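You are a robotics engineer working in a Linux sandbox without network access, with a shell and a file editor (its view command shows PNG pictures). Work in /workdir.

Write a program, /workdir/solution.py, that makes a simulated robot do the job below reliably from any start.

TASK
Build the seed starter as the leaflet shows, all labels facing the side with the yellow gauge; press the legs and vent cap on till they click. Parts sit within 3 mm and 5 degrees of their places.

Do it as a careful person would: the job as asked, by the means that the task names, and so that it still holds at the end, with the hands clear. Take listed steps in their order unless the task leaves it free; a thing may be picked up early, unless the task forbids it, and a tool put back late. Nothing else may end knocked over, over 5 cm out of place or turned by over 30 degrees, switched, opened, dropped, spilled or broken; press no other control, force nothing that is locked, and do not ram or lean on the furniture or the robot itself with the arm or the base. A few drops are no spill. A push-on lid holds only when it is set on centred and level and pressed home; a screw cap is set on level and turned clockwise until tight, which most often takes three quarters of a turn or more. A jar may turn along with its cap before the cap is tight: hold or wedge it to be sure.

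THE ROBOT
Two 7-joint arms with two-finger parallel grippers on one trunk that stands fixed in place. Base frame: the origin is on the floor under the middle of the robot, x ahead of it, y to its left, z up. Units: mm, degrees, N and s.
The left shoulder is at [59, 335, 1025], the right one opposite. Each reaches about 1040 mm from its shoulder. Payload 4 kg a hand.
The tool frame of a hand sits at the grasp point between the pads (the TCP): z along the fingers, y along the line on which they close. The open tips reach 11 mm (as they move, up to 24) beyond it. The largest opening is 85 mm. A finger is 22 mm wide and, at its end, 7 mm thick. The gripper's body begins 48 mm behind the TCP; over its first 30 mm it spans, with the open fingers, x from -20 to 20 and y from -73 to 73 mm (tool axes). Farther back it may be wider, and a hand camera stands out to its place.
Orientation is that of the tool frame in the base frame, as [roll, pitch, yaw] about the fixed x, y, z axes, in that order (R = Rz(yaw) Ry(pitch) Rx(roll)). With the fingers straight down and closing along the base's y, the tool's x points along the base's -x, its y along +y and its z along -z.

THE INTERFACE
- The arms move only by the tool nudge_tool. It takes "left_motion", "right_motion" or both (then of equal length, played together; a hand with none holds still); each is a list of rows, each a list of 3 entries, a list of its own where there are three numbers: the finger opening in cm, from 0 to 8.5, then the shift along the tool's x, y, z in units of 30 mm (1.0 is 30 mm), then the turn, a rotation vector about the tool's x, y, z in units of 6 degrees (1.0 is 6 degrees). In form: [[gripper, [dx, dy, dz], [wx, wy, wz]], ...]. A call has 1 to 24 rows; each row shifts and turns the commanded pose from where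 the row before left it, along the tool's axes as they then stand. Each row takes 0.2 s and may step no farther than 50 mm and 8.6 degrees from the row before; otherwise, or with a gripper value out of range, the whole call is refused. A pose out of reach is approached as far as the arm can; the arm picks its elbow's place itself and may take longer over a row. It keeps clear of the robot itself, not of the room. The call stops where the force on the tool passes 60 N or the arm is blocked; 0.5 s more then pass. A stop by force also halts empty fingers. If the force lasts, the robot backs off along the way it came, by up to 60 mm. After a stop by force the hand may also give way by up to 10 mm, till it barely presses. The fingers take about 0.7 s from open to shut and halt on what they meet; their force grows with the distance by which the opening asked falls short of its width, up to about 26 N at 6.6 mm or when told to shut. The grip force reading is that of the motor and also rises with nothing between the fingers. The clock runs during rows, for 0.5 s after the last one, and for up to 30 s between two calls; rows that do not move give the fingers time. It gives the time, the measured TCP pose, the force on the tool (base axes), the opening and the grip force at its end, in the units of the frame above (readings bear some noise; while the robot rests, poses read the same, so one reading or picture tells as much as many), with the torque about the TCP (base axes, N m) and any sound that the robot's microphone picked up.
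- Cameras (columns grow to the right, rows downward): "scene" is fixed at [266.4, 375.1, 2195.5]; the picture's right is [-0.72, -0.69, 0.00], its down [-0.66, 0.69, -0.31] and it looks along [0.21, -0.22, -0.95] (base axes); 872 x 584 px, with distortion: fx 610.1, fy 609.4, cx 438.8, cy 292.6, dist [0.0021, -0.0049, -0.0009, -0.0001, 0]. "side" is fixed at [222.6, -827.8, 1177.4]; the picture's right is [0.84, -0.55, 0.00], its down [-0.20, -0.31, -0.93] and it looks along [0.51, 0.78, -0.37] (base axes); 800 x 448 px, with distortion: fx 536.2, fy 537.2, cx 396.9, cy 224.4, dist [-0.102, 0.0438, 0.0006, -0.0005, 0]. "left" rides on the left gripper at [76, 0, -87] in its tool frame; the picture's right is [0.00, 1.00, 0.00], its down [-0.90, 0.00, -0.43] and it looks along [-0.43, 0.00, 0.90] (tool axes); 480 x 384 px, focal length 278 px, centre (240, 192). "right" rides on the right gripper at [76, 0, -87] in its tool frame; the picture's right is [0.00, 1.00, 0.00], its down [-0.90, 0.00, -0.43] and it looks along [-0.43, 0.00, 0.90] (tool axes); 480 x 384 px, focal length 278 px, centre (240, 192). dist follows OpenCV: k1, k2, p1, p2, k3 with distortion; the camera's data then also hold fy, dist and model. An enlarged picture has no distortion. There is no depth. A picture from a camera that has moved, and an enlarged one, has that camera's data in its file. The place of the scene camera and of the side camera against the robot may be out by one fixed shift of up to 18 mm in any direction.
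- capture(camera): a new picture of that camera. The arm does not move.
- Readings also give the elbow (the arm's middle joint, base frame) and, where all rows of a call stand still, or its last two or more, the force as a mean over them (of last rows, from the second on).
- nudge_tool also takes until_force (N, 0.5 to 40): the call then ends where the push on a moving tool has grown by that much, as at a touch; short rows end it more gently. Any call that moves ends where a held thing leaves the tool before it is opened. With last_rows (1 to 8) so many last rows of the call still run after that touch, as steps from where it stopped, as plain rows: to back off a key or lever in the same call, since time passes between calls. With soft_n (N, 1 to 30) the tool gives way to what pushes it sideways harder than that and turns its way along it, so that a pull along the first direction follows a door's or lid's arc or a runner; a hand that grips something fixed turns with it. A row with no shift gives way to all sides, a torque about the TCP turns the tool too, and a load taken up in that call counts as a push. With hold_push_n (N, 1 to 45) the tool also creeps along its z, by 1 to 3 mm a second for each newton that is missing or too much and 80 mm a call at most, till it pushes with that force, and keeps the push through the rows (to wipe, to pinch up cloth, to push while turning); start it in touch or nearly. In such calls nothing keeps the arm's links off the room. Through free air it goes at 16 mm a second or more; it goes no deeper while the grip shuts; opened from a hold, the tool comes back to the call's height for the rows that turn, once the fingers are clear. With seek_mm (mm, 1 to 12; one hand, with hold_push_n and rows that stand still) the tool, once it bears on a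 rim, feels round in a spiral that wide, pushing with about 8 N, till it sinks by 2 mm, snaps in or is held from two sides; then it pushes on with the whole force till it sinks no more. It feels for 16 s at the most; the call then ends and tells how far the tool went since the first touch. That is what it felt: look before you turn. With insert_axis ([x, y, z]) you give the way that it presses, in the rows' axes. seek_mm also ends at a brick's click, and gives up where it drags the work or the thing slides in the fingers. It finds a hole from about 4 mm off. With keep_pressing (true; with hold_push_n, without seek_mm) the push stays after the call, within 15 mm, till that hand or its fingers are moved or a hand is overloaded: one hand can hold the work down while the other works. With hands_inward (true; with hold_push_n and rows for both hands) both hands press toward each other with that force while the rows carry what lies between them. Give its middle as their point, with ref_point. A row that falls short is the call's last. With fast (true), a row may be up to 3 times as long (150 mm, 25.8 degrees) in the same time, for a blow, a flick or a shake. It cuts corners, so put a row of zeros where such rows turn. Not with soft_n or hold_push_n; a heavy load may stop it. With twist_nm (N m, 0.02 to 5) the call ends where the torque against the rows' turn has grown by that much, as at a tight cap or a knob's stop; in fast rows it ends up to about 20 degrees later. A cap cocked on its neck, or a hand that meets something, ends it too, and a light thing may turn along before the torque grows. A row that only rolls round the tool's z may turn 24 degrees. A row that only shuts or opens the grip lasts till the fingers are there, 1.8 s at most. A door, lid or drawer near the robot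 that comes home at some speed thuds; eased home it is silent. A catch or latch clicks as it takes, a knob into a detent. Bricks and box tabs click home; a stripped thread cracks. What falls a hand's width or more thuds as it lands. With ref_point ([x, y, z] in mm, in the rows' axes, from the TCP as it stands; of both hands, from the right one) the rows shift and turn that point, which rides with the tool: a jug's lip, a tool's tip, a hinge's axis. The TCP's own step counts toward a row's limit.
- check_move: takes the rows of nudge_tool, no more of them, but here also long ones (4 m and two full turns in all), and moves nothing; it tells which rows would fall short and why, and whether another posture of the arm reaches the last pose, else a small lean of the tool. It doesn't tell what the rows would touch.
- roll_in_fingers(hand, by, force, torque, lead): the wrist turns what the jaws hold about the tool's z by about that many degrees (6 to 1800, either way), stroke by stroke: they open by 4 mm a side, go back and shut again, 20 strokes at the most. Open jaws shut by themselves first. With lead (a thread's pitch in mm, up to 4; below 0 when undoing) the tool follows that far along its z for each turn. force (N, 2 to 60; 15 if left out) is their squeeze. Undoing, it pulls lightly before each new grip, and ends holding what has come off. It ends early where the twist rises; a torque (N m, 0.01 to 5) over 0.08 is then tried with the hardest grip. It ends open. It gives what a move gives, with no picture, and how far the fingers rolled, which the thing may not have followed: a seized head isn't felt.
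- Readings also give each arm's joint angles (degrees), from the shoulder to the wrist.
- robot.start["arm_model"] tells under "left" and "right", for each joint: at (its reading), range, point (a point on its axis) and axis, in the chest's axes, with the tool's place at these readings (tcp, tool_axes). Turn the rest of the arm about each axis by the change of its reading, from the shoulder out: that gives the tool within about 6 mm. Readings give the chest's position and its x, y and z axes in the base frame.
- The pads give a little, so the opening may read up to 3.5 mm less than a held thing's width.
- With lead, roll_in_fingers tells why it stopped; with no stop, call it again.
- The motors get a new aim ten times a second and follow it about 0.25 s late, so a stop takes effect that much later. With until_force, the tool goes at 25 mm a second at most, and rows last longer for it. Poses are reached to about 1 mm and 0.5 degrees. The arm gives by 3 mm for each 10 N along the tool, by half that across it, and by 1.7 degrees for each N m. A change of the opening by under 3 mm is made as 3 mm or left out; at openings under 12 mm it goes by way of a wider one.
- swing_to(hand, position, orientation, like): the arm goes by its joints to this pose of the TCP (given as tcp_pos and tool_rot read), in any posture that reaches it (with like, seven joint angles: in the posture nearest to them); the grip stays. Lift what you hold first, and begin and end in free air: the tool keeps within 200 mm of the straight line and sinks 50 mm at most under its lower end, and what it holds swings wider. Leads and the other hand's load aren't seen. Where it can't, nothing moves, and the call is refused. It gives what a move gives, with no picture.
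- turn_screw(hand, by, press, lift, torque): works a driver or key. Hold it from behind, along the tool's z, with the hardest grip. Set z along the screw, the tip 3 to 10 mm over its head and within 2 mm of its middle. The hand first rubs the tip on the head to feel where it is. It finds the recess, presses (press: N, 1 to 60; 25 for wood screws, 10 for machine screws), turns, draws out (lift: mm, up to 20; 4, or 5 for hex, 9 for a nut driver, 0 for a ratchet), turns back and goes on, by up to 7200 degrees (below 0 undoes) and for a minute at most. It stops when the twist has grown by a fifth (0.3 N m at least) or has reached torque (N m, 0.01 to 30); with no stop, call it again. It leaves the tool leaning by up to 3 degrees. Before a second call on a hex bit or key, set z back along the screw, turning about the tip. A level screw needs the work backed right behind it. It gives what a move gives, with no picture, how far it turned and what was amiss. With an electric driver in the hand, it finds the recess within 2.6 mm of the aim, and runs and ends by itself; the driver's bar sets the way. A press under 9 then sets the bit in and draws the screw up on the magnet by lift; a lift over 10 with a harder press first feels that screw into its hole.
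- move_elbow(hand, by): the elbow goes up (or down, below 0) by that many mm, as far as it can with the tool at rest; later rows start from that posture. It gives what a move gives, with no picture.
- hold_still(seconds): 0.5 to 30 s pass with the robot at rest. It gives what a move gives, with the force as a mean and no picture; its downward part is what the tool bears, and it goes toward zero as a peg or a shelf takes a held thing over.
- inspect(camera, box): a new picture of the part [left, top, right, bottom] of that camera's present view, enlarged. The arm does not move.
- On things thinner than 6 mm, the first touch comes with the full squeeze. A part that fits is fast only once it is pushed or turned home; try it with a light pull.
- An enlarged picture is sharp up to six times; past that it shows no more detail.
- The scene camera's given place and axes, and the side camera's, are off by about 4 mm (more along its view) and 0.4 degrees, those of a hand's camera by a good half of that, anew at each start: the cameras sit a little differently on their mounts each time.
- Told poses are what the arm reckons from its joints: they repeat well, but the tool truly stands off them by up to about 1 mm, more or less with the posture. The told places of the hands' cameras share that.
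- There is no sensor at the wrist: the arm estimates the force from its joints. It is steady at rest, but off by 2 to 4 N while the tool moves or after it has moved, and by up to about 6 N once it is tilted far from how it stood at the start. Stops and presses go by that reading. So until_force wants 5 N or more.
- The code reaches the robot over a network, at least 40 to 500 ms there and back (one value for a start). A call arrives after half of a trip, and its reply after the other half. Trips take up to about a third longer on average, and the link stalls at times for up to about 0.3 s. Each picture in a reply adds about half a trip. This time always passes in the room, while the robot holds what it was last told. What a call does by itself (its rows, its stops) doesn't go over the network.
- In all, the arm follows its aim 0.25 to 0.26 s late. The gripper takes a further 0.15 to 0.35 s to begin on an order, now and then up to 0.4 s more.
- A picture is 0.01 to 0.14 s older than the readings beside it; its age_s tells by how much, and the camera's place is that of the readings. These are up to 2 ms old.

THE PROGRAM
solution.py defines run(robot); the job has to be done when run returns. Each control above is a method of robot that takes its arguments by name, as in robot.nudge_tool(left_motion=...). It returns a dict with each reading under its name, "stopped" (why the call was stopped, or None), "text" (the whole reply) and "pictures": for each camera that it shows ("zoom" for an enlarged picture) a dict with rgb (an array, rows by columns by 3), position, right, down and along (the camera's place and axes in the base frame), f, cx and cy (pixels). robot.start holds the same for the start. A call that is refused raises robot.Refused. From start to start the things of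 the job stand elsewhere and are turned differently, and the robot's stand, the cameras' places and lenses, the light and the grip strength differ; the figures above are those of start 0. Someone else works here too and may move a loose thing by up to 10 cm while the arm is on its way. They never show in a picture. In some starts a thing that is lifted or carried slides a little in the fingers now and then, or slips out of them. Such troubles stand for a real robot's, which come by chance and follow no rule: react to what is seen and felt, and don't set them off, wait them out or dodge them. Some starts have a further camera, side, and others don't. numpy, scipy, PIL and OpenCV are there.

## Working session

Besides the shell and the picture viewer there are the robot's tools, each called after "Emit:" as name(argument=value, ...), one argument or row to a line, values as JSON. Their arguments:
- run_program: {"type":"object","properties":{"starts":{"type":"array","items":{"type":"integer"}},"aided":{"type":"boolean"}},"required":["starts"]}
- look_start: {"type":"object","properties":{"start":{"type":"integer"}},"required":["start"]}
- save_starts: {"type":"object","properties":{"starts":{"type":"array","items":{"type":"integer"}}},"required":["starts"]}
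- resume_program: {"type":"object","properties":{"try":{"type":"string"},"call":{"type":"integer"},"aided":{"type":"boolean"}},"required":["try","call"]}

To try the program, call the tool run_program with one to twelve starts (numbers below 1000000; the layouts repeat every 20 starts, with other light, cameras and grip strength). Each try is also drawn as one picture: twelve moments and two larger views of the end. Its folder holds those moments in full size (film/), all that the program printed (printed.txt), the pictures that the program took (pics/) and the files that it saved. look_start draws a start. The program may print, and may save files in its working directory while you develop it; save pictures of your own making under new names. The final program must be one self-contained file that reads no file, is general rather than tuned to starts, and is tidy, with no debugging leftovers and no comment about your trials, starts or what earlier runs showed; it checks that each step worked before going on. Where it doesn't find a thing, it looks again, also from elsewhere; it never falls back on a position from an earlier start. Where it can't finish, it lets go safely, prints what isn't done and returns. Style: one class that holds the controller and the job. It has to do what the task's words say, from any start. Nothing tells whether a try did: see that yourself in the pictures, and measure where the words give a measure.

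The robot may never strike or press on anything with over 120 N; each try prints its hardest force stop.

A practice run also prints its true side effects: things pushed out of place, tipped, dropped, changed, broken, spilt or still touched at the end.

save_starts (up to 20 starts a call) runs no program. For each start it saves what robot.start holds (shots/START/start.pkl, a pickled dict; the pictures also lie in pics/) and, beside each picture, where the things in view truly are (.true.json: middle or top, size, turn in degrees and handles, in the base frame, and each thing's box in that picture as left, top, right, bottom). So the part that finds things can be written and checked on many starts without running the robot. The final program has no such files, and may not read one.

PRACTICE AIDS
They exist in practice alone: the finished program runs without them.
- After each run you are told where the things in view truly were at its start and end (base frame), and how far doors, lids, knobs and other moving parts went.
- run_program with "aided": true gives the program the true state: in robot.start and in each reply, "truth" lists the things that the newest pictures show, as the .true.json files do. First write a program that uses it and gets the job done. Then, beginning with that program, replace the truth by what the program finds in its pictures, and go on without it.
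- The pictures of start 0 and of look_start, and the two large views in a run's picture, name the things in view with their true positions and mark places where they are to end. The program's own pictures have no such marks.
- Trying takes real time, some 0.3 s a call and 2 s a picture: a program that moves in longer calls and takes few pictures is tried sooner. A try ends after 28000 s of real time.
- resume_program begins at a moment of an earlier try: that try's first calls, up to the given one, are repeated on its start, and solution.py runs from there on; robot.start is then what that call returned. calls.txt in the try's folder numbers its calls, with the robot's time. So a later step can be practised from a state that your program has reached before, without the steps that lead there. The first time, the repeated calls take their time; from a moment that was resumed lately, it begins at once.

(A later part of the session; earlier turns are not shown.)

```bash
cd /workdir && cat src/45_survey.py src/50_plan.py
```

```text
    def recognise(self, pictures, kind, spot):
        """A thing of this kind at a spot of the table, with the score of its outlines."""
        x, y, yaw = spot
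        if kind == "leg":
            guesses = [lying((x, y, self.table + 8), yaw + turn, 50) for turn in (90, -90)]
        else:
            guesses = [upright((x, y, self.table + (13 if kind == "deck" else 0)), yaw)]
        pose, score = max((self.fit(pictures, kind, guess, spread_of(kind)) for guess in guesses),
                          key=lambda found: found[1])
        if kind == "pot":
            pose = self.along_slot(pictures, pose)
        return Record(kind=kind, pose=pose, score=score, loose=True, exact=False, barred=[],
                      slot=None)

    def along_slot(self, pictures, pose):
        """A pot's pose, turned so that its dark slot lies along its y axis."""
        line = np.c_[np.zeros(8), [-9, -8, -7, -6, 6, 7, 8, 9], np.full(8, 57.0)]

        def lightness(turned):
            points = carried(turned, line)
            return sum(np.log(self.sample(picture, self.project(picture, points)[0][None])
                              + 8).mean() for picture in pictures
                       if self.in_sight(picture, carried(pose, [(0, 0, 57)]))[0])
        return min((pose, pose @ upright((0, 0, 0), 90)), key=lightness)

    def standing(self):
        """All known things that are in no hand."""
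        held = [load.thing for load in self.load.values() if load]
        return [thing for thing in self.things if not any(thing is each for each in held)]

    def screens(self, thing):
        """What may hide a thing from a camera; of the dome only the chimney does."""
        return [(other.pose, SHAPES[other.kind].boxes[-1 if other.kind == "dome" else 0:])
                for other in self.things
                if other is not thing and np.linalg.norm(other.pose - thing.pose) < 300]

    def views(self, hand, point, distance):
        """Reachable poses, clear of all things, from which a hand's camera looks at a point."""
        tools = np.array([tool_pose(point, heading, lean) @ pose_at(
            -carried(CAMERA_MOUNT, (0, -0.15 * distance, distance)))
            for heading in range(-180, 180, 15) for lean in (0, 12, 25, 38, 50)])
        costs = self.strain(hand, tools)
        return [(cost, tool) for cost, tool in zip(costs, tools)
                if cost < 6 and self.aloft(hand, tool)[2, 3] < tool[2, 3] + 5]

    def sight_tray(self, hand):
        """Pictures of the tray from several sides, each with the pegs and their pixels."""
        self.give_way(hand)
        self.grip[hand] = 85.0
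        arm = azimuth(self.tray.pose[:3, 3] - self.shoulder[hand])
        pegs = np.array([(x, y, 12) for x, y in PEG_PLACES])
        sightings = []
        for turn, lean in ((0, 25), (-55, 25), (-100, 0), (55, 25), (100, 0)):
            guess = self.tray.pose
            options = self.views(hand, guess[:3, 3], 285)
            self.require(options, "reaching over the tray")
            _, tool = min(options, key=lambda option: option[0] + (
                (self.heading(hand, option[1]) - arm - turn) / 15) ** 2
                + ((180 - tilt_of(option[1]) - lean) / 20) ** 2)
            self.travel(hand, tool)
            picture = self.capture(hand)
            spots = self.spot([picture], np.tile(guess[:2, 3], 2) + (-200, -240, 200, 240),
                              ["tray"])["tray"]
            if not spots:
                continue
            pose = self.recognise([picture], "tray", spots[0]).pose
            pose, score = self.fit([picture], "tray", pose, (2, 2, 5, 0.4, 0.4, 1))
            if pose[:3, 0] @ guess[:3, 0] < 0:
                pose = pose @ upright((0, 0, 0), 180)
            if score > 0.6:
                self.tray.pose = upright(pose[:3, 3], turn_of(pose)[2])
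                seen = pegs[self.in_sight(picture, carried(pose, pegs))]
                sightings.append((picture, seen, self.project(picture, carried(pose, seen))[0]))
        self.require(len(sightings) > 2, "finding the tray")
        return sightings

    def touch_floor(self, hand, tool):
        """The table's height, as felt on the tray's floor with shut fingers."""
        self.grip[hand] = 0.0
        self.travel(hand, raised(tool, 16))
        self.require(self.feel_down(hand, raised(tool, -14), 1.0) > 1, "feeling the tray's floor")
        height = self.tool(hand)[2, 3] - tip_reach(0) - TRAY_FLOOR + PAD_GIVE
        self.glide(hand, self.aloft(hand, tool))
        return height

    def calibrate(self):
        """Finds the tray's pose and how each hand's camera sits on its mount."""
        def touch_pose(hand):
            point = carried(self.tray.pose, (-45, 50 * HANDS[hand], TRAY_FLOOR + tip_reach(0)))
            return tool_pose(point, 0)
        order = sorted(HANDS, key=lambda hand: -self.strain(hand, touch_pose(hand)))
        sightings = [each for hand in order for each in self.sight_tray(hand)]
        self.table = self.touch_floor(order[1], touch_pose(order[1]))

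        def misses(values):
            self.tray.pose = upright((*values[:2], self.table), values[2])
            errors = values[3:].reshape(2, 2, 3)
            self.camera_error.update(zip(HANDS, (pose_at(*error) for error in errors)))
            found = [(errors / [[10], [1.25]]).ravel()]
            for picture, seen, pixels in sightings:
                picture.pose = picture.told @ self.camera_error[picture.camera]
                found.append((self.project(picture, carried(self.tray.pose, seen))[0]
                              - pixels).ravel())
            return np.concatenate(found)
        first = np.r_[self.tray.pose[:2, 3], turn_of(self.tray.pose)[2], np.zeros(12)]
        misses(least_squares(misses, first, loss="soft_l1", f_scale=0.5).x)

    def gauge_side(self, pictures, tray):
        """The tray's pose, turned so that the yellow gauge lies towards its -x."""
        def yellowness(pose):
            middle = carried(pose, (-100, 0, 0))
            view = self.top_view(pictures, np.tile(middle[:2], 2) + (-25, -25, 25, 25),
                                 self.table + 25)
            return np.nansum(np.maximum(view[..., 1] - view[..., 2] - 0.6, 0))
        return max((tray, tray @ upright((0, 0, 0), 180)), key=yellowness)

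    def bench(self):
        """The part of the table that the job takes up."""
        return np.tile(self.tray.pose[:2, 3], 2) + (-260, -660, 400, 660)

    def scene_pictures(self):
        """The scene camera's view of the bench in enlarged pieces."""
        for hand in HANDS:
            self.park(hand)
        whole = self.capture("scene")
        area = self.bench()
        grid = np.array([(x, y, self.table) for x in np.linspace(*area[::2], 12)
                         for y in np.linspace(*area[1::2], 24)])
        pixels, depth = self.project(whole, grid[self.in_sight(whole, grid)])
        size = np.array(whole.rgb.shape[1::-1])
        tile = size * min(whole.focal[0] / np.median(depth), 1.0)
        low, high = np.maximum(pixels.min(0) - 8, 0), np.minimum(pixels.max(0) + 8, size)
        counts = np.maximum(np.ceil((high - low - tile) / (0.92 * tile)), 0).astype(int) + 1
        corners = [np.minimum(corner, size - tile)
                   for corner in product(*map(np.linspace, low, high - tile, counts))]
        return [self.enlarge("scene", corner, corner + tile) for corner in corners
                if ((pixels > corner) & (pixels < corner + tile)).all(1).sum() > 2]

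    def find_tray(self):
        """Locates the tray and makes all three cameras agree about it."""
        for hand in HANDS:
            self.park(hand)
        whole = self.capture("scene")
        spots = self.spot([whole], (250, -500, 1050, 500), ["tray"])["tray"]
        self.require(spots, "finding the tray")
        seen = upright((*spots[0][:2], self.table), wrapped(2 * spots[0][2]) / 2)
        self.tray = Record(kind="tray", pose=seen, loose=False)
        self.things = [self.tray]
        self.calibrate()
        for hand in HANDS:
            self.park(hand)
        pixels, _ = self.project(whole, carried(seen, oblong(140, 180, 0)))
        close = [self.enlarge("scene", np.maximum(pixels.min(0), 0), pixels.max(0))]
        for spread in ((7, 7, 12, 0.3, 0.3, 3), (1, 1, 8, 0.2, 0.2, 0.5)):
            seen, _ = self.fit(close, "tray", seen, spread)
        self.camera_error["scene"] = self.tray.pose @ inverse(seen)
        close[0].pose = self.camera_error["scene"] @ close[0].told
        self.tray.pose = self.gauge_side(close, self.tray.pose)

    def has_room(self, thing):
        """Whether a thing's core is clear of all other known things."""
        corners = SHAPES[thing.kind].corners.reshape(-1, 3)
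        core = 0.5 * (corners + corners.mean(0))
        return self.gap(carried(thing.pose, [*core, core.mean(0)]), self.standing()).min() > 0

    def take_stock(self, pictures, area, kinds):
        """Adds the loose things that the pictures show and that are not known yet."""
        for kind, spots in self.spot(pictures, area, kinds).items():
            missing = SIGHTS[kind].count - sum(thing.kind == kind for thing in self.things)
            found = [self.recognise(pictures, kind, spot) for spot in spots if missing]
            for thing in sorted(found, key=lambda thing: -thing.score):
                if missing and thing.score > SIGHTS[kind].sure and self.has_room(thing):
                    self.things.append(thing)
                    missing -= 1

    def forget(self, thing):
        self.things = [other for other in self.things if other is not thing]

    def survey(self):
        """Finds the loose things with the scene camera and forgets those that are gone."""
        pictures = self.scene_pictures()
        for thing in self.standing():
            if thing.loose and thing.kind in SIGHTS:
                pose, score = self.fit(pictures, thing.kind, thing.pose, spread_of(thing.kind),
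                                       screens=self.screens(thing))
                if score < SIGHTS[thing.kind].sure:
                    self.forget(thing)
                elif np.linalg.norm(pose - thing.pose) > 2.2 * spread_of(thing.kind)[0]:
                    thing.pose, thing.exact = pose, False
        self.take_stock(pictures, self.bench(), [kind for kind in SIGHTS if kind != "tray"])

    def read_rack(self):
        """Looks at the rack and notes which label stands in which of its slots."""
        self.things = [thing for thing in self.things
                       if not (thing.loose and thing.kind in LABEL_ORDER)]
        rack = next((thing for thing in self.things if thing.kind == "rack"), None)
        if not rack:
            return
        middle = carried(rack.pose, (0, 0, 50))
        options = [(cost + ((abs(np.degrees(np.arcsin((tool @ CAMERA_MOUNT)[:3, 2] @ rack.pose[:3, 0])))
                             - 30) / 8) ** 2 + 4 * (tool[:3, 1] @ rack.pose[:3, 0]) ** 2, hand, tool)
                   for hand in HANDS for cost, tool in self.views(hand, middle, 270)]
        if not options:
            return
        _, hand, tool = min(options, key=lambda option: option[0])
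        self.give_way(hand)
        self.grip[hand] = 85.0
        self.travel(hand, tool)
        picture = self.close_up(hand, carried(rack.pose, skin([box(18, 111, 0, 86)], 500)), 15)
        rack.pose, _ = self.fit([picture], "rack", rack.pose, (5, 7, 0.5, 0.2, 0.2, 2))
        if rack.pose[0, 0] < 0:
            rack.pose = rack.pose @ upright((0, 0, 0), 180)
        for place in RACK_PLACES:
            foot = rack.pose @ pose_at((0, place, RACK_FLOOR))
            fits = [(*self.fit([picture], kind, foot, (1.5, 2, 0.5, 1, 2, 2),
                               screens=[(rack.pose, SHAPES["rack"].boxes)]), kind)
                    for kind in LABEL_ORDER]
            face = carried(foot, list(product([0], (-7, -6, 6, 7), (50, 60, 70))))
            red, green, blue = np.median(np.log(self.sample(
                picture, self.project(picture, face)[0][None]) + 8)[0], axis=0)
            colour = np.argmax([red - green - 0.5, green - blue - 0.55, blue - red - 0.2])
            pose, score, kind = fits[colour]
            if score > 0.5:
                self.things.append(Record(kind=kind, pose=foot, loose=True, exact=True, barred=[],
                                          slot=place))

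    def fill_rack(self, rack):
        """Labels in the rack go by their slots, since they lean till they are gripped."""
        for label in self.things:
            if label.loose and label.slot:
                label.pose = rack.pose @ pose_at((0, label.slot, RACK_FLOOR))

    # ------------------------------------------------------------------------ choosing grasps

    def strain(self, hand, tools):
        """How hard poses are for an arm with its elbow up; infinite where it cannot."""
        wrist = self.wrist(hand, tools)
        span = np.linalg.norm(wrist, axis=-1)
        droop = np.arccos(np.clip((span ** 2 + FOREARM ** 2 - UPPER_ARM ** 2)
                                  / (2 * span * FOREARM), -1, 1))
        pitch, turn = np.arcsin(wrist[..., 2] / span) - droop, np.radians(azimuth(wrist))
        forearm = np.stack([np.cos(pitch) * np.cos(turn), np.cos(pitch) * np.sin(turn),
                            np.sin(pitch)], -1)
        bend = np.degrees(np.arccos(np.clip((forearm * tools[..., :3, 2]).sum(-1), -1, 1)))
        twist = abs(self.heading(hand, tools) - np.degrees(turn))
        excess = [(span - 680) / 30, (380 - span) / 50, (bend - 95) / 10, (28 - bend) / 12,
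                  (twist - 90) / 40]
        able = (span < LONGEST_SPAN - 2) & (span > 290) & (bend < 112) & (twist < 155)
        return np.where(able, (np.maximum(excess, 0) ** 2).sum(0), np.inf)

    def effort(self, hand, tools, lift):
        """The strain of poses together with that of the way straight up from them."""
        above = tools.copy()
        above[..., 2, 3] += lift
        return np.maximum(self.strain(hand, tools), self.strain(hand, above))

    @staticmethod
    def gap(points, things):
        """The distance of each point from the nearest of the things."""
        points = np.asarray(points, float)
        nearest = np.full(len(points), np.inf)
        for thing in things:
            local = carried(inverse(thing.pose), points)[:, None]
            boxes = SHAPES[thing.kind].boxes
            outside = np.maximum(np.maximum(boxes[:, :3] - local, local - boxes[:, 3:]), 0)
            nearest = np.minimum(nearest, np.sqrt((outside ** 2).sum(-1).min(-1)))
        return nearest

    def crowding(self, tool, opening, thing):
        """How close the hand comes to all else but a thing; infinite where it would touch."""
        fingers, body = (carried(tool, points) for points in hand_points(round(opening)))
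        near = [other for other in self.standing()
                if other is not getattr(thing, "original", thing)
                and np.linalg.norm(other.pose[:2, 3] - tool[:2, 3]) < 330]
        top = max(carried(other.pose, SHAPES[other.kind].points)[:, 2].max()
                  for other in near + [self.tray]) + 25
        finger_gap = self.gap(fingers[fingers[:, 2] < top], near).min(initial=np.inf)
        body_gap = min(self.gap(body[body[:, 2] < top], near).min(initial=np.inf),
                       body[:, 2].min() - self.table, self.leaflet_gap(tool, body))
        if finger_gap < 0.8 or body_gap < 6:
            return np.inf
        return (max(5 - finger_gap, 0) / 2) ** 2 + (max(20 - body_gap, 0) / 8) ** 2

    def leaflet_gap(self, tool, points):
        """The leaflet leans back from behind the tray and from behind all that lies there."""
        tray = self.tray.pose[:3, 3]
        foot = max(tray[0] + 135, tool[0, 3] + 45)
        points = points[abs(points[:, 1] - tray[1]) < 260]
        return (0.77 * (foot - points[:, 0]) + 0.64 * (points[:, 2] - self.table)).min(
            initial=np.inf)

    def grasps(self, thing):
        """Ways to hold a thing as it stands now, as tool poses in its own frame."""
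        around = range(0, 360, 15)
        if thing.kind == "leg":
            return [grasp((0, 0, LEG_HOLD), heading, lean, 16) for lean in LEANS
                    for heading in around]
        if thing.kind == "deck":
            depth = np.clip(self.table + 2.5 - thing.pose[2, 3], -7, 0)
            return [grasp((x, 0, depth), heading, lean, width, cost) for lean in LEANS
                    for x, width, cost, headings in ((0, 24, 0, (90, 270)), (29, 72, 1, (0, 180)),
                                                     (-29, 72, 1, (0, 180)))
                    for heading in headings]
        if thing.kind == "pot":
            return [grasp((0, 0, 48), heading, lean, 50) for lean in LEANS
                    for heading in (0, 90, 180, 270)]
        if thing.kind == "dome":
            return [grasp((0, 0, 88), heading, lean, 30) for lean in LEANS for heading in around]
        if thing.kind == "cap":
            return [grasp((0, 0, 2), heading, lean, 38) for lean in LEANS for heading in around]
        return [grasp((0, 0, 56), heading, lean, width, cost) for lean in LEANS
                for width, cost, headings in ((2.2, 0, (90, 270)), (18, 1.5, (0, 180)))
                for heading in headings]

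    @staticmethod
    def level_frame(leg):
        """The frame under a lying leg's middle with x towards its pin, in the leg's own."""
        return inverse(leg.pose) @ upright(middle_of(leg) - (0, 0, 8), azimuth(leg.pose[:3, 2]))

    def giving_grasps(self, leg):
        """Holds on a lying leg's socket end, which leave the rest free for the other hand."""
        return [grasp((x, 0, 1), heading, lean, 16, cost + (heading == 0), self.level_frame(leg))
                for heading, leans in ((180, (-30, -15, 0, 15)), (0, (0, 15, 30)))
                for lean in leans for x, cost in ((-18, 0), (-22, 1))]

    def freeing_grasps(self, leg):
        """All holds on a lying leg: by its sides, by its pin or by its ends."""
        holds = [((x, 0, 1), (0, 180), 16, abs(x + 5) / 15) for x in (-27, -18, -5, 8, 17)]
        holds += [((0, y, 1), (90 + skew, 270 + skew), 50, 1 + abs(y) / 6 + abs(skew) / 4)
                  for y in (-6, 0, 6) for skew in (-22, -11, 0, 11, 22) if abs(y * skew) < 100]
        holds += [((28, 0, 1), (0, 180), 8, 3)]
        return [grasp(point, heading, lean, width, cost, self.level_frame(leg))
                for point, headings, width, cost in holds for heading in headings for lean in LEANS]

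    def plan(self, thing, grasps, seats, hands=HANDS, fetch=True):
        """The easiest clear way to take a thing and to set it on one of the seats, or None."""
        options = []
        tools = np.array([each.tool for each in grasps])
        for hand in hands:
            costs = np.array([each.cost for each in grasps])[:, None]
            if fetch:
                costs = costs + self.effort(hand, thing.pose @ tools, 60)[:, None]
            if seats:
                costs = costs + self.effort(hand, np.array(seats)[None] @ tools[:, None],
                                            ENTRY[thing.kind] + 15)
            options += [(costs[index], hand, *index) for index in zip(*np.where(costs < 30))]
        best, plays = None, {}
        for cost, hand, number, place in sorted(options):
            if best and cost >= best.cost:
                break
            hold = grasps[number]
            if fetch and number not in plays:
                plays[number] = self.best_play(thing, hold)
            crowd, play = plays.get(number, (0, 16))
            cost, drop = cost + crowd, 0.0
            if seats and cost < (best.cost if best else np.inf):
                crowd, drop = min(
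                    (self.crowding(raised(seats[place] @ hold.tool, drop), hold.width + 5, thing)
                     + drop / 5, drop) for drop in ((0, 10) if thing.kind == "pot" else (0,)))
                cost += crowd
            if cost < (best.cost if best else np.inf):
                best = Record(cost=cost, hand=hand, grasp=hold, play=play, drop=drop,
                              seat=seats[place] if seats else None, taker=None, aside=False)
        return best

    def best_play(self, thing, hold):
        """The crowding of a grasp with the widest opening that suits the place."""
        tool = thing.pose @ hold.tool
        if any(np.linalg.norm(tool[:3, 3] - bar[:3, 3]) < 15 and abs(tool[:3, 1] @ bar[:3, 1]) > 0.9
               for bar in thing.barred):
            return np.inf, 0
        best = (np.inf, 0)
        for play in (16, 10, 5):
            opening = np.clip(hold.width + play, 12, 85)
            best = min(best, (self.crowding(tool, opening, thing) + (16 - play) / 8, play))
            if best[0] < 0.7:
                break
        return best

    @staticmethod
    def like_seats(kind, seat):
        """All poses that a part's symmetry makes as good as a seat."""
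        count = 1 if kind in LABEL_ORDER else SHAPES[kind].turns or 24
        return [seat @ upright((0, 0, 0), 360 * k / count) for k in range(count)]


    def plan_hand_over(self, leg, seats):
        """One hand lifts a lying leg, the other takes it over upright and seats it."""
        taking = [grasp((0, 0, LEG_HOLD), 0, lean, 16) for lean in (0, 10, 20, 30, 38)]
        plans = []
        for giver in HANDS:
            plan = self.plan(leg, self.giving_grasps(leg), None, [giver])
            taker = plan and self.plan(leg, taking, seats, [other_hand(giver)], fetch=False)
            if taker:
                plan.taker, plan.cost = taker, plan.cost + 2 * taker.cost
                plans.append(plan)
        return min(plans, key=lambda plan: plan.cost, default=None)

    def plan_aside(self, thing, seats):
        """A way to move a thing to a clear place from where it can be taken better."""
        if thing.kind == "leg" and tilt_of(thing.pose) > 45:
            floor = self.tray.pose @ pose_at((-15, 0, TRAY_FLOOR))
            places = [floor @ upright((0, 0, 0), yaw) @ inverse(self.level_frame(thing))
                      for yaw in range(0, 360, 30)]
            grasps = self.freeing_grasps(thing)
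        else:
            outline = skin(SHAPES[thing.kind].boxes, 15)
            others = [other for other in self.standing() if other is not thing]
            places = [upright((*spot, self.table), yaw)
                      for spot in self.vacant for yaw in (0, 45, 90, 135)]
            places = [place for place in places
                      if self.gap(carried(place, outline), others).min() > 15]
            grasps = self.grasps(thing)
        ghosts = [Record(kind=thing.kind, pose=place, barred=[], original=thing)
                  for place in places]
        onward = [(self.plan_direct(ghost, seats), ghost.pose) for ghost in ghosts]
        onward = [(plan.cost, place) for plan, place in onward if plan]
        if not onward:
            return None
        least = min(cost for cost, _ in onward)
        plan = self.plan(thing, grasps, [place for cost, place in onward if cost < least + 1.5])
        if plan:
            plan.aside, plan.cost = True, plan.cost + least + 2
        return plan

    def plan_direct(self, thing, seats):
        if thing.kind == "leg" and tilt_of(thing.pose) > 45:
            return self.plan_hand_over(thing, seats)
        return self.plan(thing, self.grasps(thing), seats)

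    def route(self, things, seats):
        """The best first move to bring one of the things to one of the seats, with that thing."""
        plans = []
        for planner in (self.plan_direct, self.plan_aside):
            plans += [(plan, thing) for thing in things for plan in [planner(thing, seats)] if plan]
            if any(plan.cost < 6 for plan, _ in plans):
                break
        return min(plans, default=(None, None), key=lambda each: each[0].cost
                   + np.linalg.norm((each[1].pose - seats[0])[:2, 3]) / 60)
```

```bash
cd /workdir && cat src/60_skills.py; cat dev/hook.py dev/mkresume.py dev/sub.py dev/build.py
```

```text
    # ------------------------------------------------------------------------- looking closely

    def viewpoint(self, hand, tool, thing):
        """A clear pose over a tool pose from which the hand's camera sees most of a thing."""
        load = self.load[hand]
        options = []
        for rise, ahead, aside in product((0, 30, 60), (0, -35, 35, -70), (0, -35, 35)):
            shift = carried(upright((0, 0, 0), self.heading(hand, tool)), (ahead, aside, 0))
            pose = self.within_reach(hand, raised(self.aloft(hand, shifted(tool, shift)), rise))
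            if load:
                load.thing.pose = pose @ load.hold
            view = self.view_from(hand, pose, load.width if load else 85)
            points = carried(thing.pose, SHAPES[thing.kind].points)
            seen = self.in_sight(view, points[::2], self.screens(thing)).mean()
            options.append((np.hypot(ahead, aside) / 600 + pose[2, 3] / (300 if load else 1000)
                            - seen + min(self.strain(hand, pose), 20) / 40, len(options), pose))
        return min(options)[2]

    def refit(self, picture, thing, *spreads, pivot=None, least=None):
        """Corrects a thing's pose by a picture, by a wider spread only if that fits far better."""
        best = least or CONVINCING.get(thing.kind, 0.55)
        guess, found = thing.pose, False
        for spread in spreads:
            pose, score = self.fit([picture], thing.kind, guess, spread, pivot,
                                   self.screens(thing))
            if score > best:
                thing.pose, best, found = pose, score + 0.08, True
            if best > 0.95:
                break
        return found

    def look_at(self, hand, thing, *spreads, pivot=None):
        points = carried(thing.pose, SHAPES[thing.kind].points)
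        return self.refit(self.close_up(hand, points, 12), thing, *spreads, pivot=pivot)

    def confirm(self, hand, thing):
        """Makes sure of a loose thing's place and of its neighbours' before the hand goes down."""
        picture = self.close_up(hand, carried(thing.pose, SHAPES[thing.kind].points), 55)
        if thing.slot:
            rack = self.loose("rack")[0]
            found = self.refit(picture, rack, (2, 3, 0.5, 0.4, 0.2, 1))
            self.fill_rack(rack)
            return found and self.fit([picture], thing.kind, thing.pose, spread_of(thing.kind),
                                      screens=self.screens(thing))[1] > 0.4
        for other in self.standing():
            if other.loose and other is not thing and not other.exact and self.gap(
                    carried(thing.pose, SHAPES[thing.kind].points), [other]).min() < 60:
                other.exact = self.refit(picture, other, spread_of(other.kind))
        thing.exact = self.refit(picture, thing, spread_of(thing.kind))
        if thing.exact and thing.kind == "pot":
            thing.pose = self.along_slot([picture], thing.pose)
        return thing.exact

    def check_load(self, hand):
        """Measures how the load really sits in the fingers."""
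        load, tool = self.load[hand], self.tool(hand)
        self.require(self.holds(hand), f"keeping hold of the {load.thing.kind}")
        load.thing.pose = tool @ load.hold
        seen = self.look_at(hand, load.thing, (1, 0.3, 1, 0.5, 1.2, 0.7), (2, 0.3, 2, 0.5, 4, 1),
                            (6, 0.3, 6, 0.5, 12, 2), pivot=tool @ load.pivot)
        self.require(seen or load.width > 6, f"seeing the {load.thing.kind} in the fingers")
        load.hold = inverse(tool) @ load.thing.pose

    # ------------------------------------------------------------------------- handling things

    def holds(self, hand):
        return self.load[hand] and -5 < self.opening(hand) - self.load[hand].width < 4

    def take_hold(self, hand, thing, hold):
        """Shuts the fingers on a thing; they centre it between them."""
        self.set_grip(hand, 0)
        slip = (inverse(self.tool(hand)) @ thing.pose @ hold.tool)[:3, 3] * (1, 0, 1)
        place = pose_at(slip) @ inverse(hold.tool)
        self.load[hand] = Record(thing=thing, hold=place, pivot=place @ hold.pivot,
                                 width=hold.width, origin=thing.pose, slot=thing.slot)
        thing.slot = None
        self.require(self.holds(hand), f"gripping the {thing.kind}")

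    def let_go(self, hand, play=6):
        load = self.load[hand]
        self.set_grip(hand, max(load.width + play, 12))
        load.thing.pose = self.tool(hand) @ load.hold
        self.load[hand] = None

    def rise(self, hand):
        self.aim[hand] = self.tool(hand)
        return self.glide(hand, self.aloft(hand, self.aim[hand]), pace=30)

    def pick(self, thing, plan, seats):
        """Lifts a thing after a close look at it; returns the plan as that look leaves it."""
        self.give_way(plan.hand)
        self.open_wide(plan.hand)
        self.travel(plan.hand, self.viewpoint(plan.hand, thing.pose @ plan.grasp.tool, thing))
        self.require(self.confirm(plan.hand, thing), f"finding the {thing.kind} at its place")
        plan, _ = self.route([thing], seats)
        self.require(plan, f"finding a grasp on the {thing.kind}")
        hand, tool = plan.hand, thing.pose @ plan.grasp.tool
        self.give_way(hand)
        self.require(self.travel(hand, self.aloft(hand, tool)), f"reaching the {thing.kind}")
        self.set_grip(hand, max(plan.grasp.width + plan.play, 12))
        top = carried(thing.pose, SHAPES[thing.kind].points)[:, 2].max()
        above = max(top - self.lowest(hand, tool), 0) + 12
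        clear = self.glide(hand, raised(tool, above), pace=30)
        if not clear or self.feel_down(hand, tool, step=4) > 3:
            thing.barred.append(tool)
            raise RuntimeError(f"getting the fingers round the {thing.kind}")
        self.take_hold(hand, thing, plan.grasp)
        if thing.kind in ("pot", "dome"):
            self.vacant.append(thing.pose[:2, 3])
        self.require(self.rise(hand) and self.holds(hand), f"lifting the {thing.kind}")
        return plan

    def hand_over(self, giver, plan):
        """Holds a leg out over the tray, pin up, for the other hand to take."""
        taker, load = plan.hand, self.load[giver]
        side = HANDS[giver]
        point = np.minimum(self.tray.pose[:3, 3], (640, np.inf, np.inf))
        lean = np.sign(load.hold[0, 2]) * (45 + plan.grasp.lean / 2)
        tool = self.above_all(giver, tool_pose(point, -90 * side * np.sign(lean), lean))
        self.require(self.carry(giver, tool) and self.holds(giver), "carrying the leg")
        leg = self.tool(giver) @ load.hold
        towards = inverse(leg)[:3, :3] @ -tool[:3, 2]
        load.thing.pose = leg @ upright((0, 0, 0), azimuth(towards))
        load.hold = inverse(self.tool(giver)) @ load.thing.pose
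        goal = load.thing.pose @ plan.grasp.tool
        self.grip[taker] = 40.0
        self.require(self.travel(taker, goal @ pose_at((0, 0, -60))) and self.glide(
            taker, goal, pace=12) and self.holds(giver), "reaching for the leg")
        self.take_hold(taker, load.thing, plan.grasp)
        self.load[taker].origin = self.tray.pose @ pose_at((0, 0, TRAY_FLOOR))
        self.let_go(giver, 16)
        self.glide(giver, tool @ pose_at((0, 0, -80)), pace=25)
        self.park(giver)

    @staticmethod
    def settle(thing, step):
        """Notes a seated thing's place and turn as seen, but upright and at its seat's height."""
        top = carried(thing.pose, (0, 0, SHAPES[thing.kind].height))
        turn = turn_of(inverse(step.seat) @ thing.pose)[2] if SHAPES[thing.kind].turns else 0
        thing.pose = upright((*top[:2], step.seat[2, 3]),
                             azimuth(step.seat[:3, 0]) + wrapped(2 * turn) / 2)

    @staticmethod
    def seat_of(step):
        """Where a step's part belongs, given where the parts under it were last seen."""
        moves = [base.thing.pose @ inverse(base.seat) for base in step.bases]
        return np.mean(moves, 0) @ step.seat if moves else step.seat

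    def sight_bases(self, hand, step):
        """Looks at what a part is to stand on, with the hand that is to set it there."""
        points = np.vstack([carried(base.thing.pose, SHAPES[base.kind].points)
                            for base in step.bases])
        picture = self.close_up(hand, points, 7)
        moves, unseen = [], []
        for base in step.bases:
            before = base.thing.pose
            if self.refit(picture, base.thing, (1.5, 1.5, 0.3, 0.2, 0.2, 0.5),
                          least=0.15 if step.kind == "dome" else None):
                self.settle(base.thing, base)
                moves.append((base.thing.pose - before)[:3, 3])
            else:
                unseen.append(base.thing)
        for thing in unseen if moves else ():
            thing.pose = shifted(thing.pose, np.mean(moves, 0))

    def lower_load(self, hand, step, spin, drop=0.0):
        """Brings the load down on a seat, aiming anew each time that it catches on something."""
        load, kind = self.load[hand], step.kind
        entry = ENTRY[kind] - drop if step.bases or load.slot else 5
        for nudge in ((0, 0), (0, 0), (1.5, 0), (-1.5, 0), (0, 1.5), (0, -1.5)):
            goal = self.seat_of(step) @ spin @ inverse(load.hold)
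            view = (self.viewpoint(hand, goal, step.bases[0].thing) if len(step.bases) == 1
                    else self.aloft(hand, goal))
            self.require(self.carry(hand, view), f"carrying the {kind}")
            self.check_load(hand)
            if step.bases:
                self.sight_bases(hand, step)
            goal = shifted(self.seat_of(step), (*nudge, drop)) @ spin @ inverse(load.hold)
            over = self.aloft(hand, goal)
            lead = self.way(hand, self.aim[hand], raised(over, max(
                self.aim[hand][2, 3] - over[2, 3], 0)), 30)
            self.require(self.glide(hand, raised(goal, entry + 7), lead=lead, pace=30),
                         f"bringing the {kind} down")
            beyond = 0 if drop else 5
            short = self.feel_down(hand, raised(goal, -beyond), 2.5 if entry > 20 else 1.2) - beyond
            self.require(self.holds(hand), f"keeping hold of the {kind}")
            if short < SLACK[kind]:
                return short
            self.rise(hand)
        raise RuntimeError(f"fitting the {kind} in")

    def set_down(self, hand, place):
        """Puts the load down in a clear place."""
        load = self.load[hand]
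        self.lower_load(hand, Record(kind=load.thing.kind, seat=place, bases=[]), np.eye(4))
        self.let_go(hand)
        self.rise(hand)

    def press(self, hand):
        """Pushes the load straight down till it clicks; the arm gives most along the tool."""
        tool = self.aim[hand] = self.tool(hand)
        way = np.array([0, 0, -1.0]) - 0.6 * tool[2, 2] * tool[:3, 2]
        self.sounds = ""
        self.follow(hand, [shifted(tool, way / -way[2] * depth) for depth in range(1, 25)],
                    until_force=27)
        return bool(self.sounds)

    def check_seat(self, hand, thing, step):
        """Whether a thing that was let go stands on its seat; notes its pose either way."""
        seat = min(self.like_seats(thing.kind, self.seat_of(step)),
                   key=lambda seat: np.linalg.norm(seat - thing.pose))
        thing.pose = seat
        self.open_wide(hand)
        self.travel(hand, self.viewpoint(hand, self.aim[hand], thing))
        self.require(self.look_at(hand, thing, (1.5, 1.5, 2, 1.5, 1.5, 1.5), (4, 4, 5, 4, 4, 4)),
                     f"seeing the {thing.kind} on its seat")
        shape, miss = SHAPES[thing.kind], inverse(seat) @ thing.pose
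        middle = np.array([0, 0, shape.height / 2])
        return (np.linalg.norm((carried(miss, middle) - middle)[:2]) < 3.5
                and (carried(miss, shape.points) - shape.points)[:, 2].max() < 4.2
                and np.linalg.norm(turn_of(miss)[:2 + bool(shape.turns)]) < 4.5)

    # --------------------------------------------------------------------------------- the job

    def loose(self, kind):
        return [thing for thing in self.things if thing.kind == kind and thing.loose]

    def search(self, kind):
        if kind in LABEL_ORDER:
            self.read_rack()
        else:
            self.survey()

    def recover(self):
        """Gets both hands empty and clear; a load that is still held goes back to its place."""
        for hand in sorted(HANDS, key=lambda hand: bool(self.holds(hand))):
            load = self.load[hand]
            if self.holds(hand):
                self.rise(hand)
                try:
                    self.set_down(hand, min(
                        self.like_seats(load.thing.kind, load.origin) if tilt_of(load.origin) < 20
                        else [load.origin],
                        key=lambda place: self.strain(hand, place @ inverse(load.hold))))
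                    load.thing.slot = load.slot
                except RuntimeError:
                    pass
            if self.load[hand]:
                self.let_go(hand)
                self.forget(load.thing)
            self.rise(hand)

    def try_step(self, step):
        """Fetches a part and seats it, or sets it where it can be taken better."""
        kind, seat = step.kind, self.seat_of(step)
        seats = self.like_seats(kind, seat)
        plan, thing = self.route(self.loose(kind), seats)
        self.require(plan, f"finding a {kind} that can be taken")
        plan = self.pick(thing, plan, seats)
        if plan.aside:
            self.set_down(plan.hand, plan.seat)
            thing.barred = []
            return
        if plan.taker:
            self.hand_over(plan.hand, plan.taker)
            plan = plan.taker
        self.lower_load(plan.hand, step, inverse(seat) @ plan.seat, plan.drop)
        clicked = kind not in CLICKING or self.press(plan.hand)
        self.let_go(plan.hand)
        thing.barred = []
        self.rise(plan.hand)
        if self.check_seat(plan.hand, thing, step) and clicked:
            self.settle(thing, step)
            thing.loose, step.thing = False, thing

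    def install(self, step):
        """Does one step of the leaflet, looking for its part again after each mishap."""
        trouble = f"seating the {step.kind}"
        for _ in range(6):
            try:
                self.try_step(step)
            except (RuntimeError, self.robot.Refused) as error:
                trouble = error
                self.recover()
                self.search(step.kind)
            if step.thing:
                return
        raise RuntimeError(trouble)

    def leaflet(self):
        """The steps in their order, each with its part, its seat and the steps under it."""
        def step(kind, place, level, bases=()):
            return Record(kind=kind, seat=self.tray.pose @ pose_at((*place, level)), bases=bases,
                          thing=None)
        pegs = [step("peg", place, 0) for place in PEG_PLACES]
        for peg in pegs:
            peg.thing = Record(kind="peg", pose=peg.seat, loose=False)
            self.things.append(peg.thing)
        legs = [step("leg", place, TRAY_FLOOR, [peg]) for place, peg in zip(PEG_PLACES, pegs)]
        deck = step("deck", (0, 0), DECK_LEVEL, legs)
        pots = [step("pot", place, TRAY_FLOOR, [deck]) for place in POT_PLACES]
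        labels = [step(kind, place, TRAY_FLOOR + SLOT_FLOOR, [pot])
                  for kind, place, pot in zip(2 * LABEL_ORDER, POT_PLACES, pots)]
        dome = step("dome", (0, 0), DECK_LEVEL + DECK_PLATE, [deck])
        cap = step("cap", (0, 0), DECK_LEVEL + DECK_PLATE + CAP_LEVEL, [dome])
        return [*legs, deck, *pots, *labels, dome, cap]

    def prepare(self):
        self.find_tray()
        self.survey()
        self.read_rack()
        self.steps = self.leaflet()

    def assemble(self):
        for step in self.steps:
            if not step.thing:
                self.install(step)
        for hand in HANDS:
            self.park(hand)

    def build(self):
        self.prepare()
        self.assemble()


def run(robot):
    SeedStarterBuilder(robot).build()
# ---- development hook: logging and overlays
import pickle, time as _time
np.set_printoptions(suppress=True, precision=2, linewidth=200)
_LOG = open('log.txt', 'w'); _B = SeedStarterBuilder; _N = Record(calls=0, pics=0, fits=0, depth=0)
def log(*a): print('  ' * _N.depth + ' '.join(str(x) for x in a), file=_LOG, flush=True)
def P(T): return '[%.1f %.1f %.1f | yaw %.1f tilt %.1f]' % (*T[:3, 3], azimuth(T[:3, 2]) if 45 < tilt_of(T) < 135 else azimuth(T[:3, 0]), tilt_of(T))
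def _s(v):
    if isinstance(v, np.ndarray) and v.shape == (4, 4): return P(v)
    if isinstance(v, Record):
        if hasattr(v, 'grasp'): return 'plan(%s cost %.1f lean %s w %s play %s drop %s)' % (v.hand, v.cost, v.grasp.lean, v.grasp.width, v.play, v.drop)
        if hasattr(v, 'kind') and hasattr(v, 'seat'): return v.kind + P(v.seat)
        if hasattr(v, 'kind') and hasattr(v, 'pose'): return v.kind + P(v.pose)
        return 'rec'
    if isinstance(v, (list, tuple)): return '(%s)' % ','.join(_s(x) for x in v) if len(v) < 4 else '<%d>' % len(v)
    if isinstance(v, float): return '%.2f' % v
    return str(v)[:60]
def _wrap(name):
    f = getattr(_B, name, None)
    if not f: return
    def g(self, *a, **k):
        log('>', name, *[_s(x) for x in a], '@%d t=%.0f' % (_N.calls, self.readings['time_s'])); _N.depth += 1
        try: r = f(self, *a, **k)
        finally: _N.depth -= 1
        if r is not None: log('<', name, _s(r))
        return r
    setattr(_B, name, g)
for _n in "find_tray touch_floor survey sweep read_rack install pick hand_over lower_load press check_seat feel_down check_load recover".split(): _wrap(_n)
class _Count:
    def __init__(s, r): s._r = r; s.start = r.start; s.Refused = r.Refused
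    def __getattr__(s, n):
        f = getattr(s._r, n)
        def g(**k):
            _N.calls += 1
            try: r = f(**k)
            except s._r.Refused as e: log('REFUSED', n, e); raise
            if r.get('stopped') and 'as much as was asked' not in r['stopped']: log('STOP', r['stopped'][:150])
            if r.get('heard'): log('HEARD', r['heard'], '@%d' % _N.calls)
            for l in r['text'].split('\n'):
                if 'reach' in l or 'slid' in l or 'slip' in l: log('NOTE', l[:200])
            return r
        return g
_fit = _B.fit
def _fit2(self, pictures, kind, guess, spread, pivot=None, screens=()):
    pose, score = _fit(self, pictures, kind, guess, spread, pivot, screens)
    pic = pictures[0]
    if pic.camera != 'scene':
        _N.fits += 1; im = np.ascontiguousarray(pic.rgb[:, :, ::-1].clip(0, 255).astype(np.uint8))
        for T, c in ((guess, (255, 0, 255)), (pose, (0, 255, 255))):
            for u in self.project(pic, carried(T, self.outline(pic, kind, T, screens)[0]))[0]: cv2.circle(im, (int(u[0] * 16), int(u[1] * 16)), 12, c, -1, cv2.LINE_AA, 4)
        name = 'f%03d' % _N.fits; cv2.putText(im, '%s %.2f' % (kind, score), (150, 14), 0, .45, (0, 255, 255)); cv2.imwrite(name + '.jpg', im)
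        pickle.dump(dict(pic={**vars(pic), 'rgb': pic.rgb.clip(0, 255).round().astype(np.uint8)}, kind=kind, guess=guess, spread=spread, pivot=pivot, screens=list(screens), pose=pose), open(name + '.pkl', 'wb'))
        pv = upright(carried(guess, (0, 0, SHAPES[kind].height / 2))) if pivot is None else pivot
        d = inverse(pv) @ pose @ inverse(guess) @ pv
        log(name, kind, '%.2f' % score, P(pose), 'd', d[:3, 3].round(1), turn_of(d).round(1))
    return pose, score
_B.fit = _fit2
_init = _B.__init__
def _init2(self, robot): _init(self, _Count(robot))
_B.__init__ = _init2
def dump(b):
    for t in b.things: log('   ', t.kind, P(t.pose), 'mid', middle_of(t).round(1), 'loose' if t.loose else 'fixed', round(getattr(t, 'score', 0), 2))
_req = _B.require
def _req2(ok, what):
    if not ok: log('FAIL', what)
    _req(ok, what)
_B.require = staticmethod(_req2)
_inst = _B.install
def _inst2(self, *a):
    pickle.dump({k: v for k, v in vars(self).items() if k not in ('robot', 'readings', 'lens')}, open('state%d.pkl' % _N.calls, 'wb'))
    return _inst(self, *a)
_B.install = _inst2
_fd = _B.feel_down
def _fd2(self, hand, goal, *a, **k):
    m0 = self.tool(hand); r = _fd(self, hand, goal, *a, **k); m = self.tool(hand)
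    log('  miss before', (m0 - goal)[:2, 3], 'after', (m - goal)[:2, 3], 'rot', turn_of(m @ inverse(goal)), 'F', self.force(hand), 'w', self.opening(hand))
    return r
_B.feel_down = _fd2
_pr = _B.press
def _pr2(self, hand, *a):
    m0 = self.tool(hand); r = _pr(self, hand, *a); m = self.tool(hand)
    log('  pressed', (m - m0)[:3, 3], 'rot', turn_of(m @ inverse(m0)), 'F', self.force(hand), 'w', self.opening(hand)); return r
_B.press = _pr2
_th = _B.take_hold
def _th2(self, hand, *a):
    try: _th(self, hand, *a)
    finally: log('  held w', self.opening(hand), 'F', self.force(hand))
_B.take_hold = _th2
import traceback
_run = run
def run(robot):
    try: _run(robot)
    except Exception: log(traceback.format_exc()); print(traceback.format_exc()[-300:])
    log('calls', _N.calls)
# mkresume.py try call [extra.py]: solution.py that goes on from the state saved at that call
import sys,base64,pickle,subprocess,zlib
tr,call=sys.argv[1],sys.argv[2]
blob=base64.b64encode(zlib.compress(open(f'/workdir/runs/{tr}/state{call}.pkl','rb').read())).decode()
extra=open(sys.argv[3]).read() if len(sys.argv)>3 else 'def _go(b): b.assemble()\n'
open('/tmp/res.py','w').write(f'''
import base64, zlib
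_STATE = pickle.loads(zlib.decompress(base64.b64decode("{blob}")))
{extra}
def _run(robot):
    b = object.__new__(_B); vars(b).update(_STATE); b.robot = _Count(robot); _N.calls = {call}
    b.readings = b.robot.hold_still(seconds=0.5)
    for k, v in _DEFAULTS().items():
        if not hasattr(b, k): setattr(b, k, v)
    b.lens = {{hand: b.capture(hand) for hand in HANDS}}
    _go(b)
def _DEFAULTS(): return dict(steps=[])
''')
subprocess.run(['python','/workdir/dev/build.py','/workdir/dev/hook.py','/tmp/res.py'],check=True)
def sub(f,a,b,n=1):
    f='/workdir/'+f; t=open(f).read(); assert t.count(a)>=1,(f,a); open(f,'w').write(t.replace(a,b) if n==0 else t.replace(a,b,n))
def swap(f,name,new):
    """replace a method or function by name"""
    import re
    f='/workdir/'+f; t=open(f).read()
    m=re.search(r'^( *)(@staticmethod\n *)?def %s\(.*?(?=^\1(def |@|# ---)|^(?=\S)(?<=\n\n)|\Z)'%name,t,re.S|re.M); assert m,name
    tail=re.search(r'\n*\Z',m.group(0)).group(0)
    open(f,'w').write(t[:m.start()]+(new.strip('\n')+tail if new.strip() else '')+t[m.end():])
import glob,sys
def text(): return ''.join(open(f).read() for f in sorted(glob.glob('/workdir/src/*.py')))
def load():
    g={'__name__':'sol'}; t=text(); open('/tmp/sol.py','w').write(t); exec(compile(t,'/tmp/sol.py','exec'),g); return g
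if __name__=='__main__':
    t=text()
    for f in sys.argv[1:]: t+='\n\n'+open(f).read()
    compile(t,'solution.py','exec'); open('/workdir/solution.py','w').write(t)
```

```bash
cd /workdir; cat dev/env.py dev/t_stock.py; nproc; free -g; ls runs | tail -5; cat /tmp/x.py
```

```text
import sys,time,json,pickle,glob,os; sys.path.insert(0,'/workdir/dev'); import build
G=build.load(); globals().update({k:v for k,v in G.items() if k!='__name__'})
np.set_printoptions(suppress=True,precision=2,linewidth=200)
def builder(s=0): return SeedStarterBuilder(Record(start=pickle.load(open(f'/workdir/shots/{s%20}/start.pkl','rb'))))
def loadfit(f):
    d=pickle.load(open(f,'rb')); p=Record(**d['pic']); p.rgb=p.rgb.astype(np.float32); d['pic']=p; return Record(**d)
def P(T): return '[%.1f %.1f %.1f | yaw %.1f tilt %.1f]' % (*T[:3, 3], azimuth(T[:3, 2]) if 45 < tilt_of(T) < 135 else azimuth(T[:3, 0]), tilt_of(T))
def back(pic,uv,z):
    r=pic.pose[:3,:3]@np.r_[(np.array(uv,float)-pic.centre)/pic.focal,1]; o=pic.pose[:3,3]; return o+r*(z-o[2])/r[2]
def overlay(b,pic,kind,poses,screens=(),sc=1):
    im=np.ascontiguousarray(pic.rgb[:,:,::-1].clip(0,255).astype(np.uint8)); im=cv2.resize(im,None,fx=sc,fy=sc,interpolation=cv2.INTER_CUBIC)
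    for T,c in zip(poses,((0,255,255),(255,0,255),(0,255,0))):
        for u in b.project(pic,carried(T,b.outline(pic,kind,T,screens)[0]))[0]:
            u=(u+.5)*sc-.5; cv2.circle(im,(int(u[0]*16),int(u[1]*16)),12,c,-1,cv2.LINE_AA,4)
    return im
import sys; sys.path.insert(0,'dev')
from env import *
for s in map(int,sys.argv[1:]):
    b=builder(s)
    L=lambda n,c: b.unpack(pickle.load(open(f'data/s{s}/{n}.pkl','rb')),c)
    sp=b.spot([L('scene','scene')],(300,-450,1000,450),['tray'])['tray'][0]
    hp=[L('tray_left','left'),L('tray_right','right')]
    sh=b.spot(hp[:1],(sp[0]-200,sp[1]-250,sp[0]+200,sp[1]+250),['tray'])['tray']
    tr=b.recognise(hp,'tray',sh[0]); tr.pose=upright((*tr.pose[:2,3],740),wrapped(2*turn_of(tr.pose)[2])/2); tr.loose=False
    sc=[L(n,'scene') for n in('sceneL','sceneR')]
    seen=b.recognise(sc,'tray',sp); seen,ss=b.fit(sc,'tray',seen.pose,(8,8,12,.4,.4,1))
    if abs(wrapped(turn_of(seen)[2]-turn_of(tr.pose)[2]))>90: seen=seen@upright((0,0,0),180)
    b.camera_error['scene']=tr.pose@inverse(seen)
    sc=[L(n,'scene') for n in('scene','sceneL','sceneR')]
    b.tray=tr; b.things=[tr]
    b.take_stock(sc,b.bench(),[k for k in SIGHTS if k!='tray'])
    truth=json.load(open(f'shots/{s}/pics/000_scene.true.json'))['things']
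    out=[]
    for k in SIGHTS:
        o=[]
        for th in b.things:
            if th.kind!=k or k=='tray': continue
            mid=middle_of(th); e=''; yaw=azimuth(th.pose[:3,2 if k=='leg' else 1])
            for t in truth:
                if t['name'].split()[-1]==k and np.hypot(*(mid-t['centre'])[:2])<30:
                    dy=wrapped(yaw-t['yaw']); dy=dy if k=='leg' else (dy+90)%180-90
                    e='(%.0f,%.0f°)'%(np.linalg.norm(mid-t['centre']),dy)
            o.append('%.2f%s'%(th.score,e))
        if k!='tray': out.append(k+('!!' if len(o)!=SIGHTS[k].count else '')+' '+' '.join(o))
    print(s,tr.pose[:2,3].round(),'; '.join(out),flush=True)
    for t in truth:
        if 'label' in t['name']:
            b.things.append(Record(kind=t['name'].replace(' pot',''),pose=upright(np.array(t['centre'])-(0,0,40),wrapped(2*(t['yaw']+90))/2),loose=True,barred=[]))
    pickle.dump(b.things,open(f'data/s{s}/things.pkl','wb'))
2
               total        used        free      shared  buff/cache   available
Mem:               3           0           3           0           0           3
Swap:              0           0           0
011_start0
011_start6
012_start6
013_start6
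014_start6
def _go(b):
    b.table += 1; b.tray.pose[2,3] += 1
    old=[t for t in b.things if not t.loose and t.kind not in ('tray','peg')]
    b.things=[t for t in b.things if t.kind!='peg']
    b.steps=b.leaflet()
    for s in b.steps:
        for t in old:
            if t.kind==s.kind and np.linalg.norm((t.pose-s.seat)[:3,3])<6: s.thing=t; t.pose=s.seat
    b.steps=[s for i,s in enumerate(b.steps) if i not in (10,16)]
    for t in b.things:
        t.slot=None
        if t.kind=='rack': t.pose=upright((545,-198,740),0.4)
        if 'label' in t.kind: t.slot=min(RACK_PLACES,key=lambda p:abs(t.pose[1,3]+198-p))
    dump(b)
    b.assemble()
```

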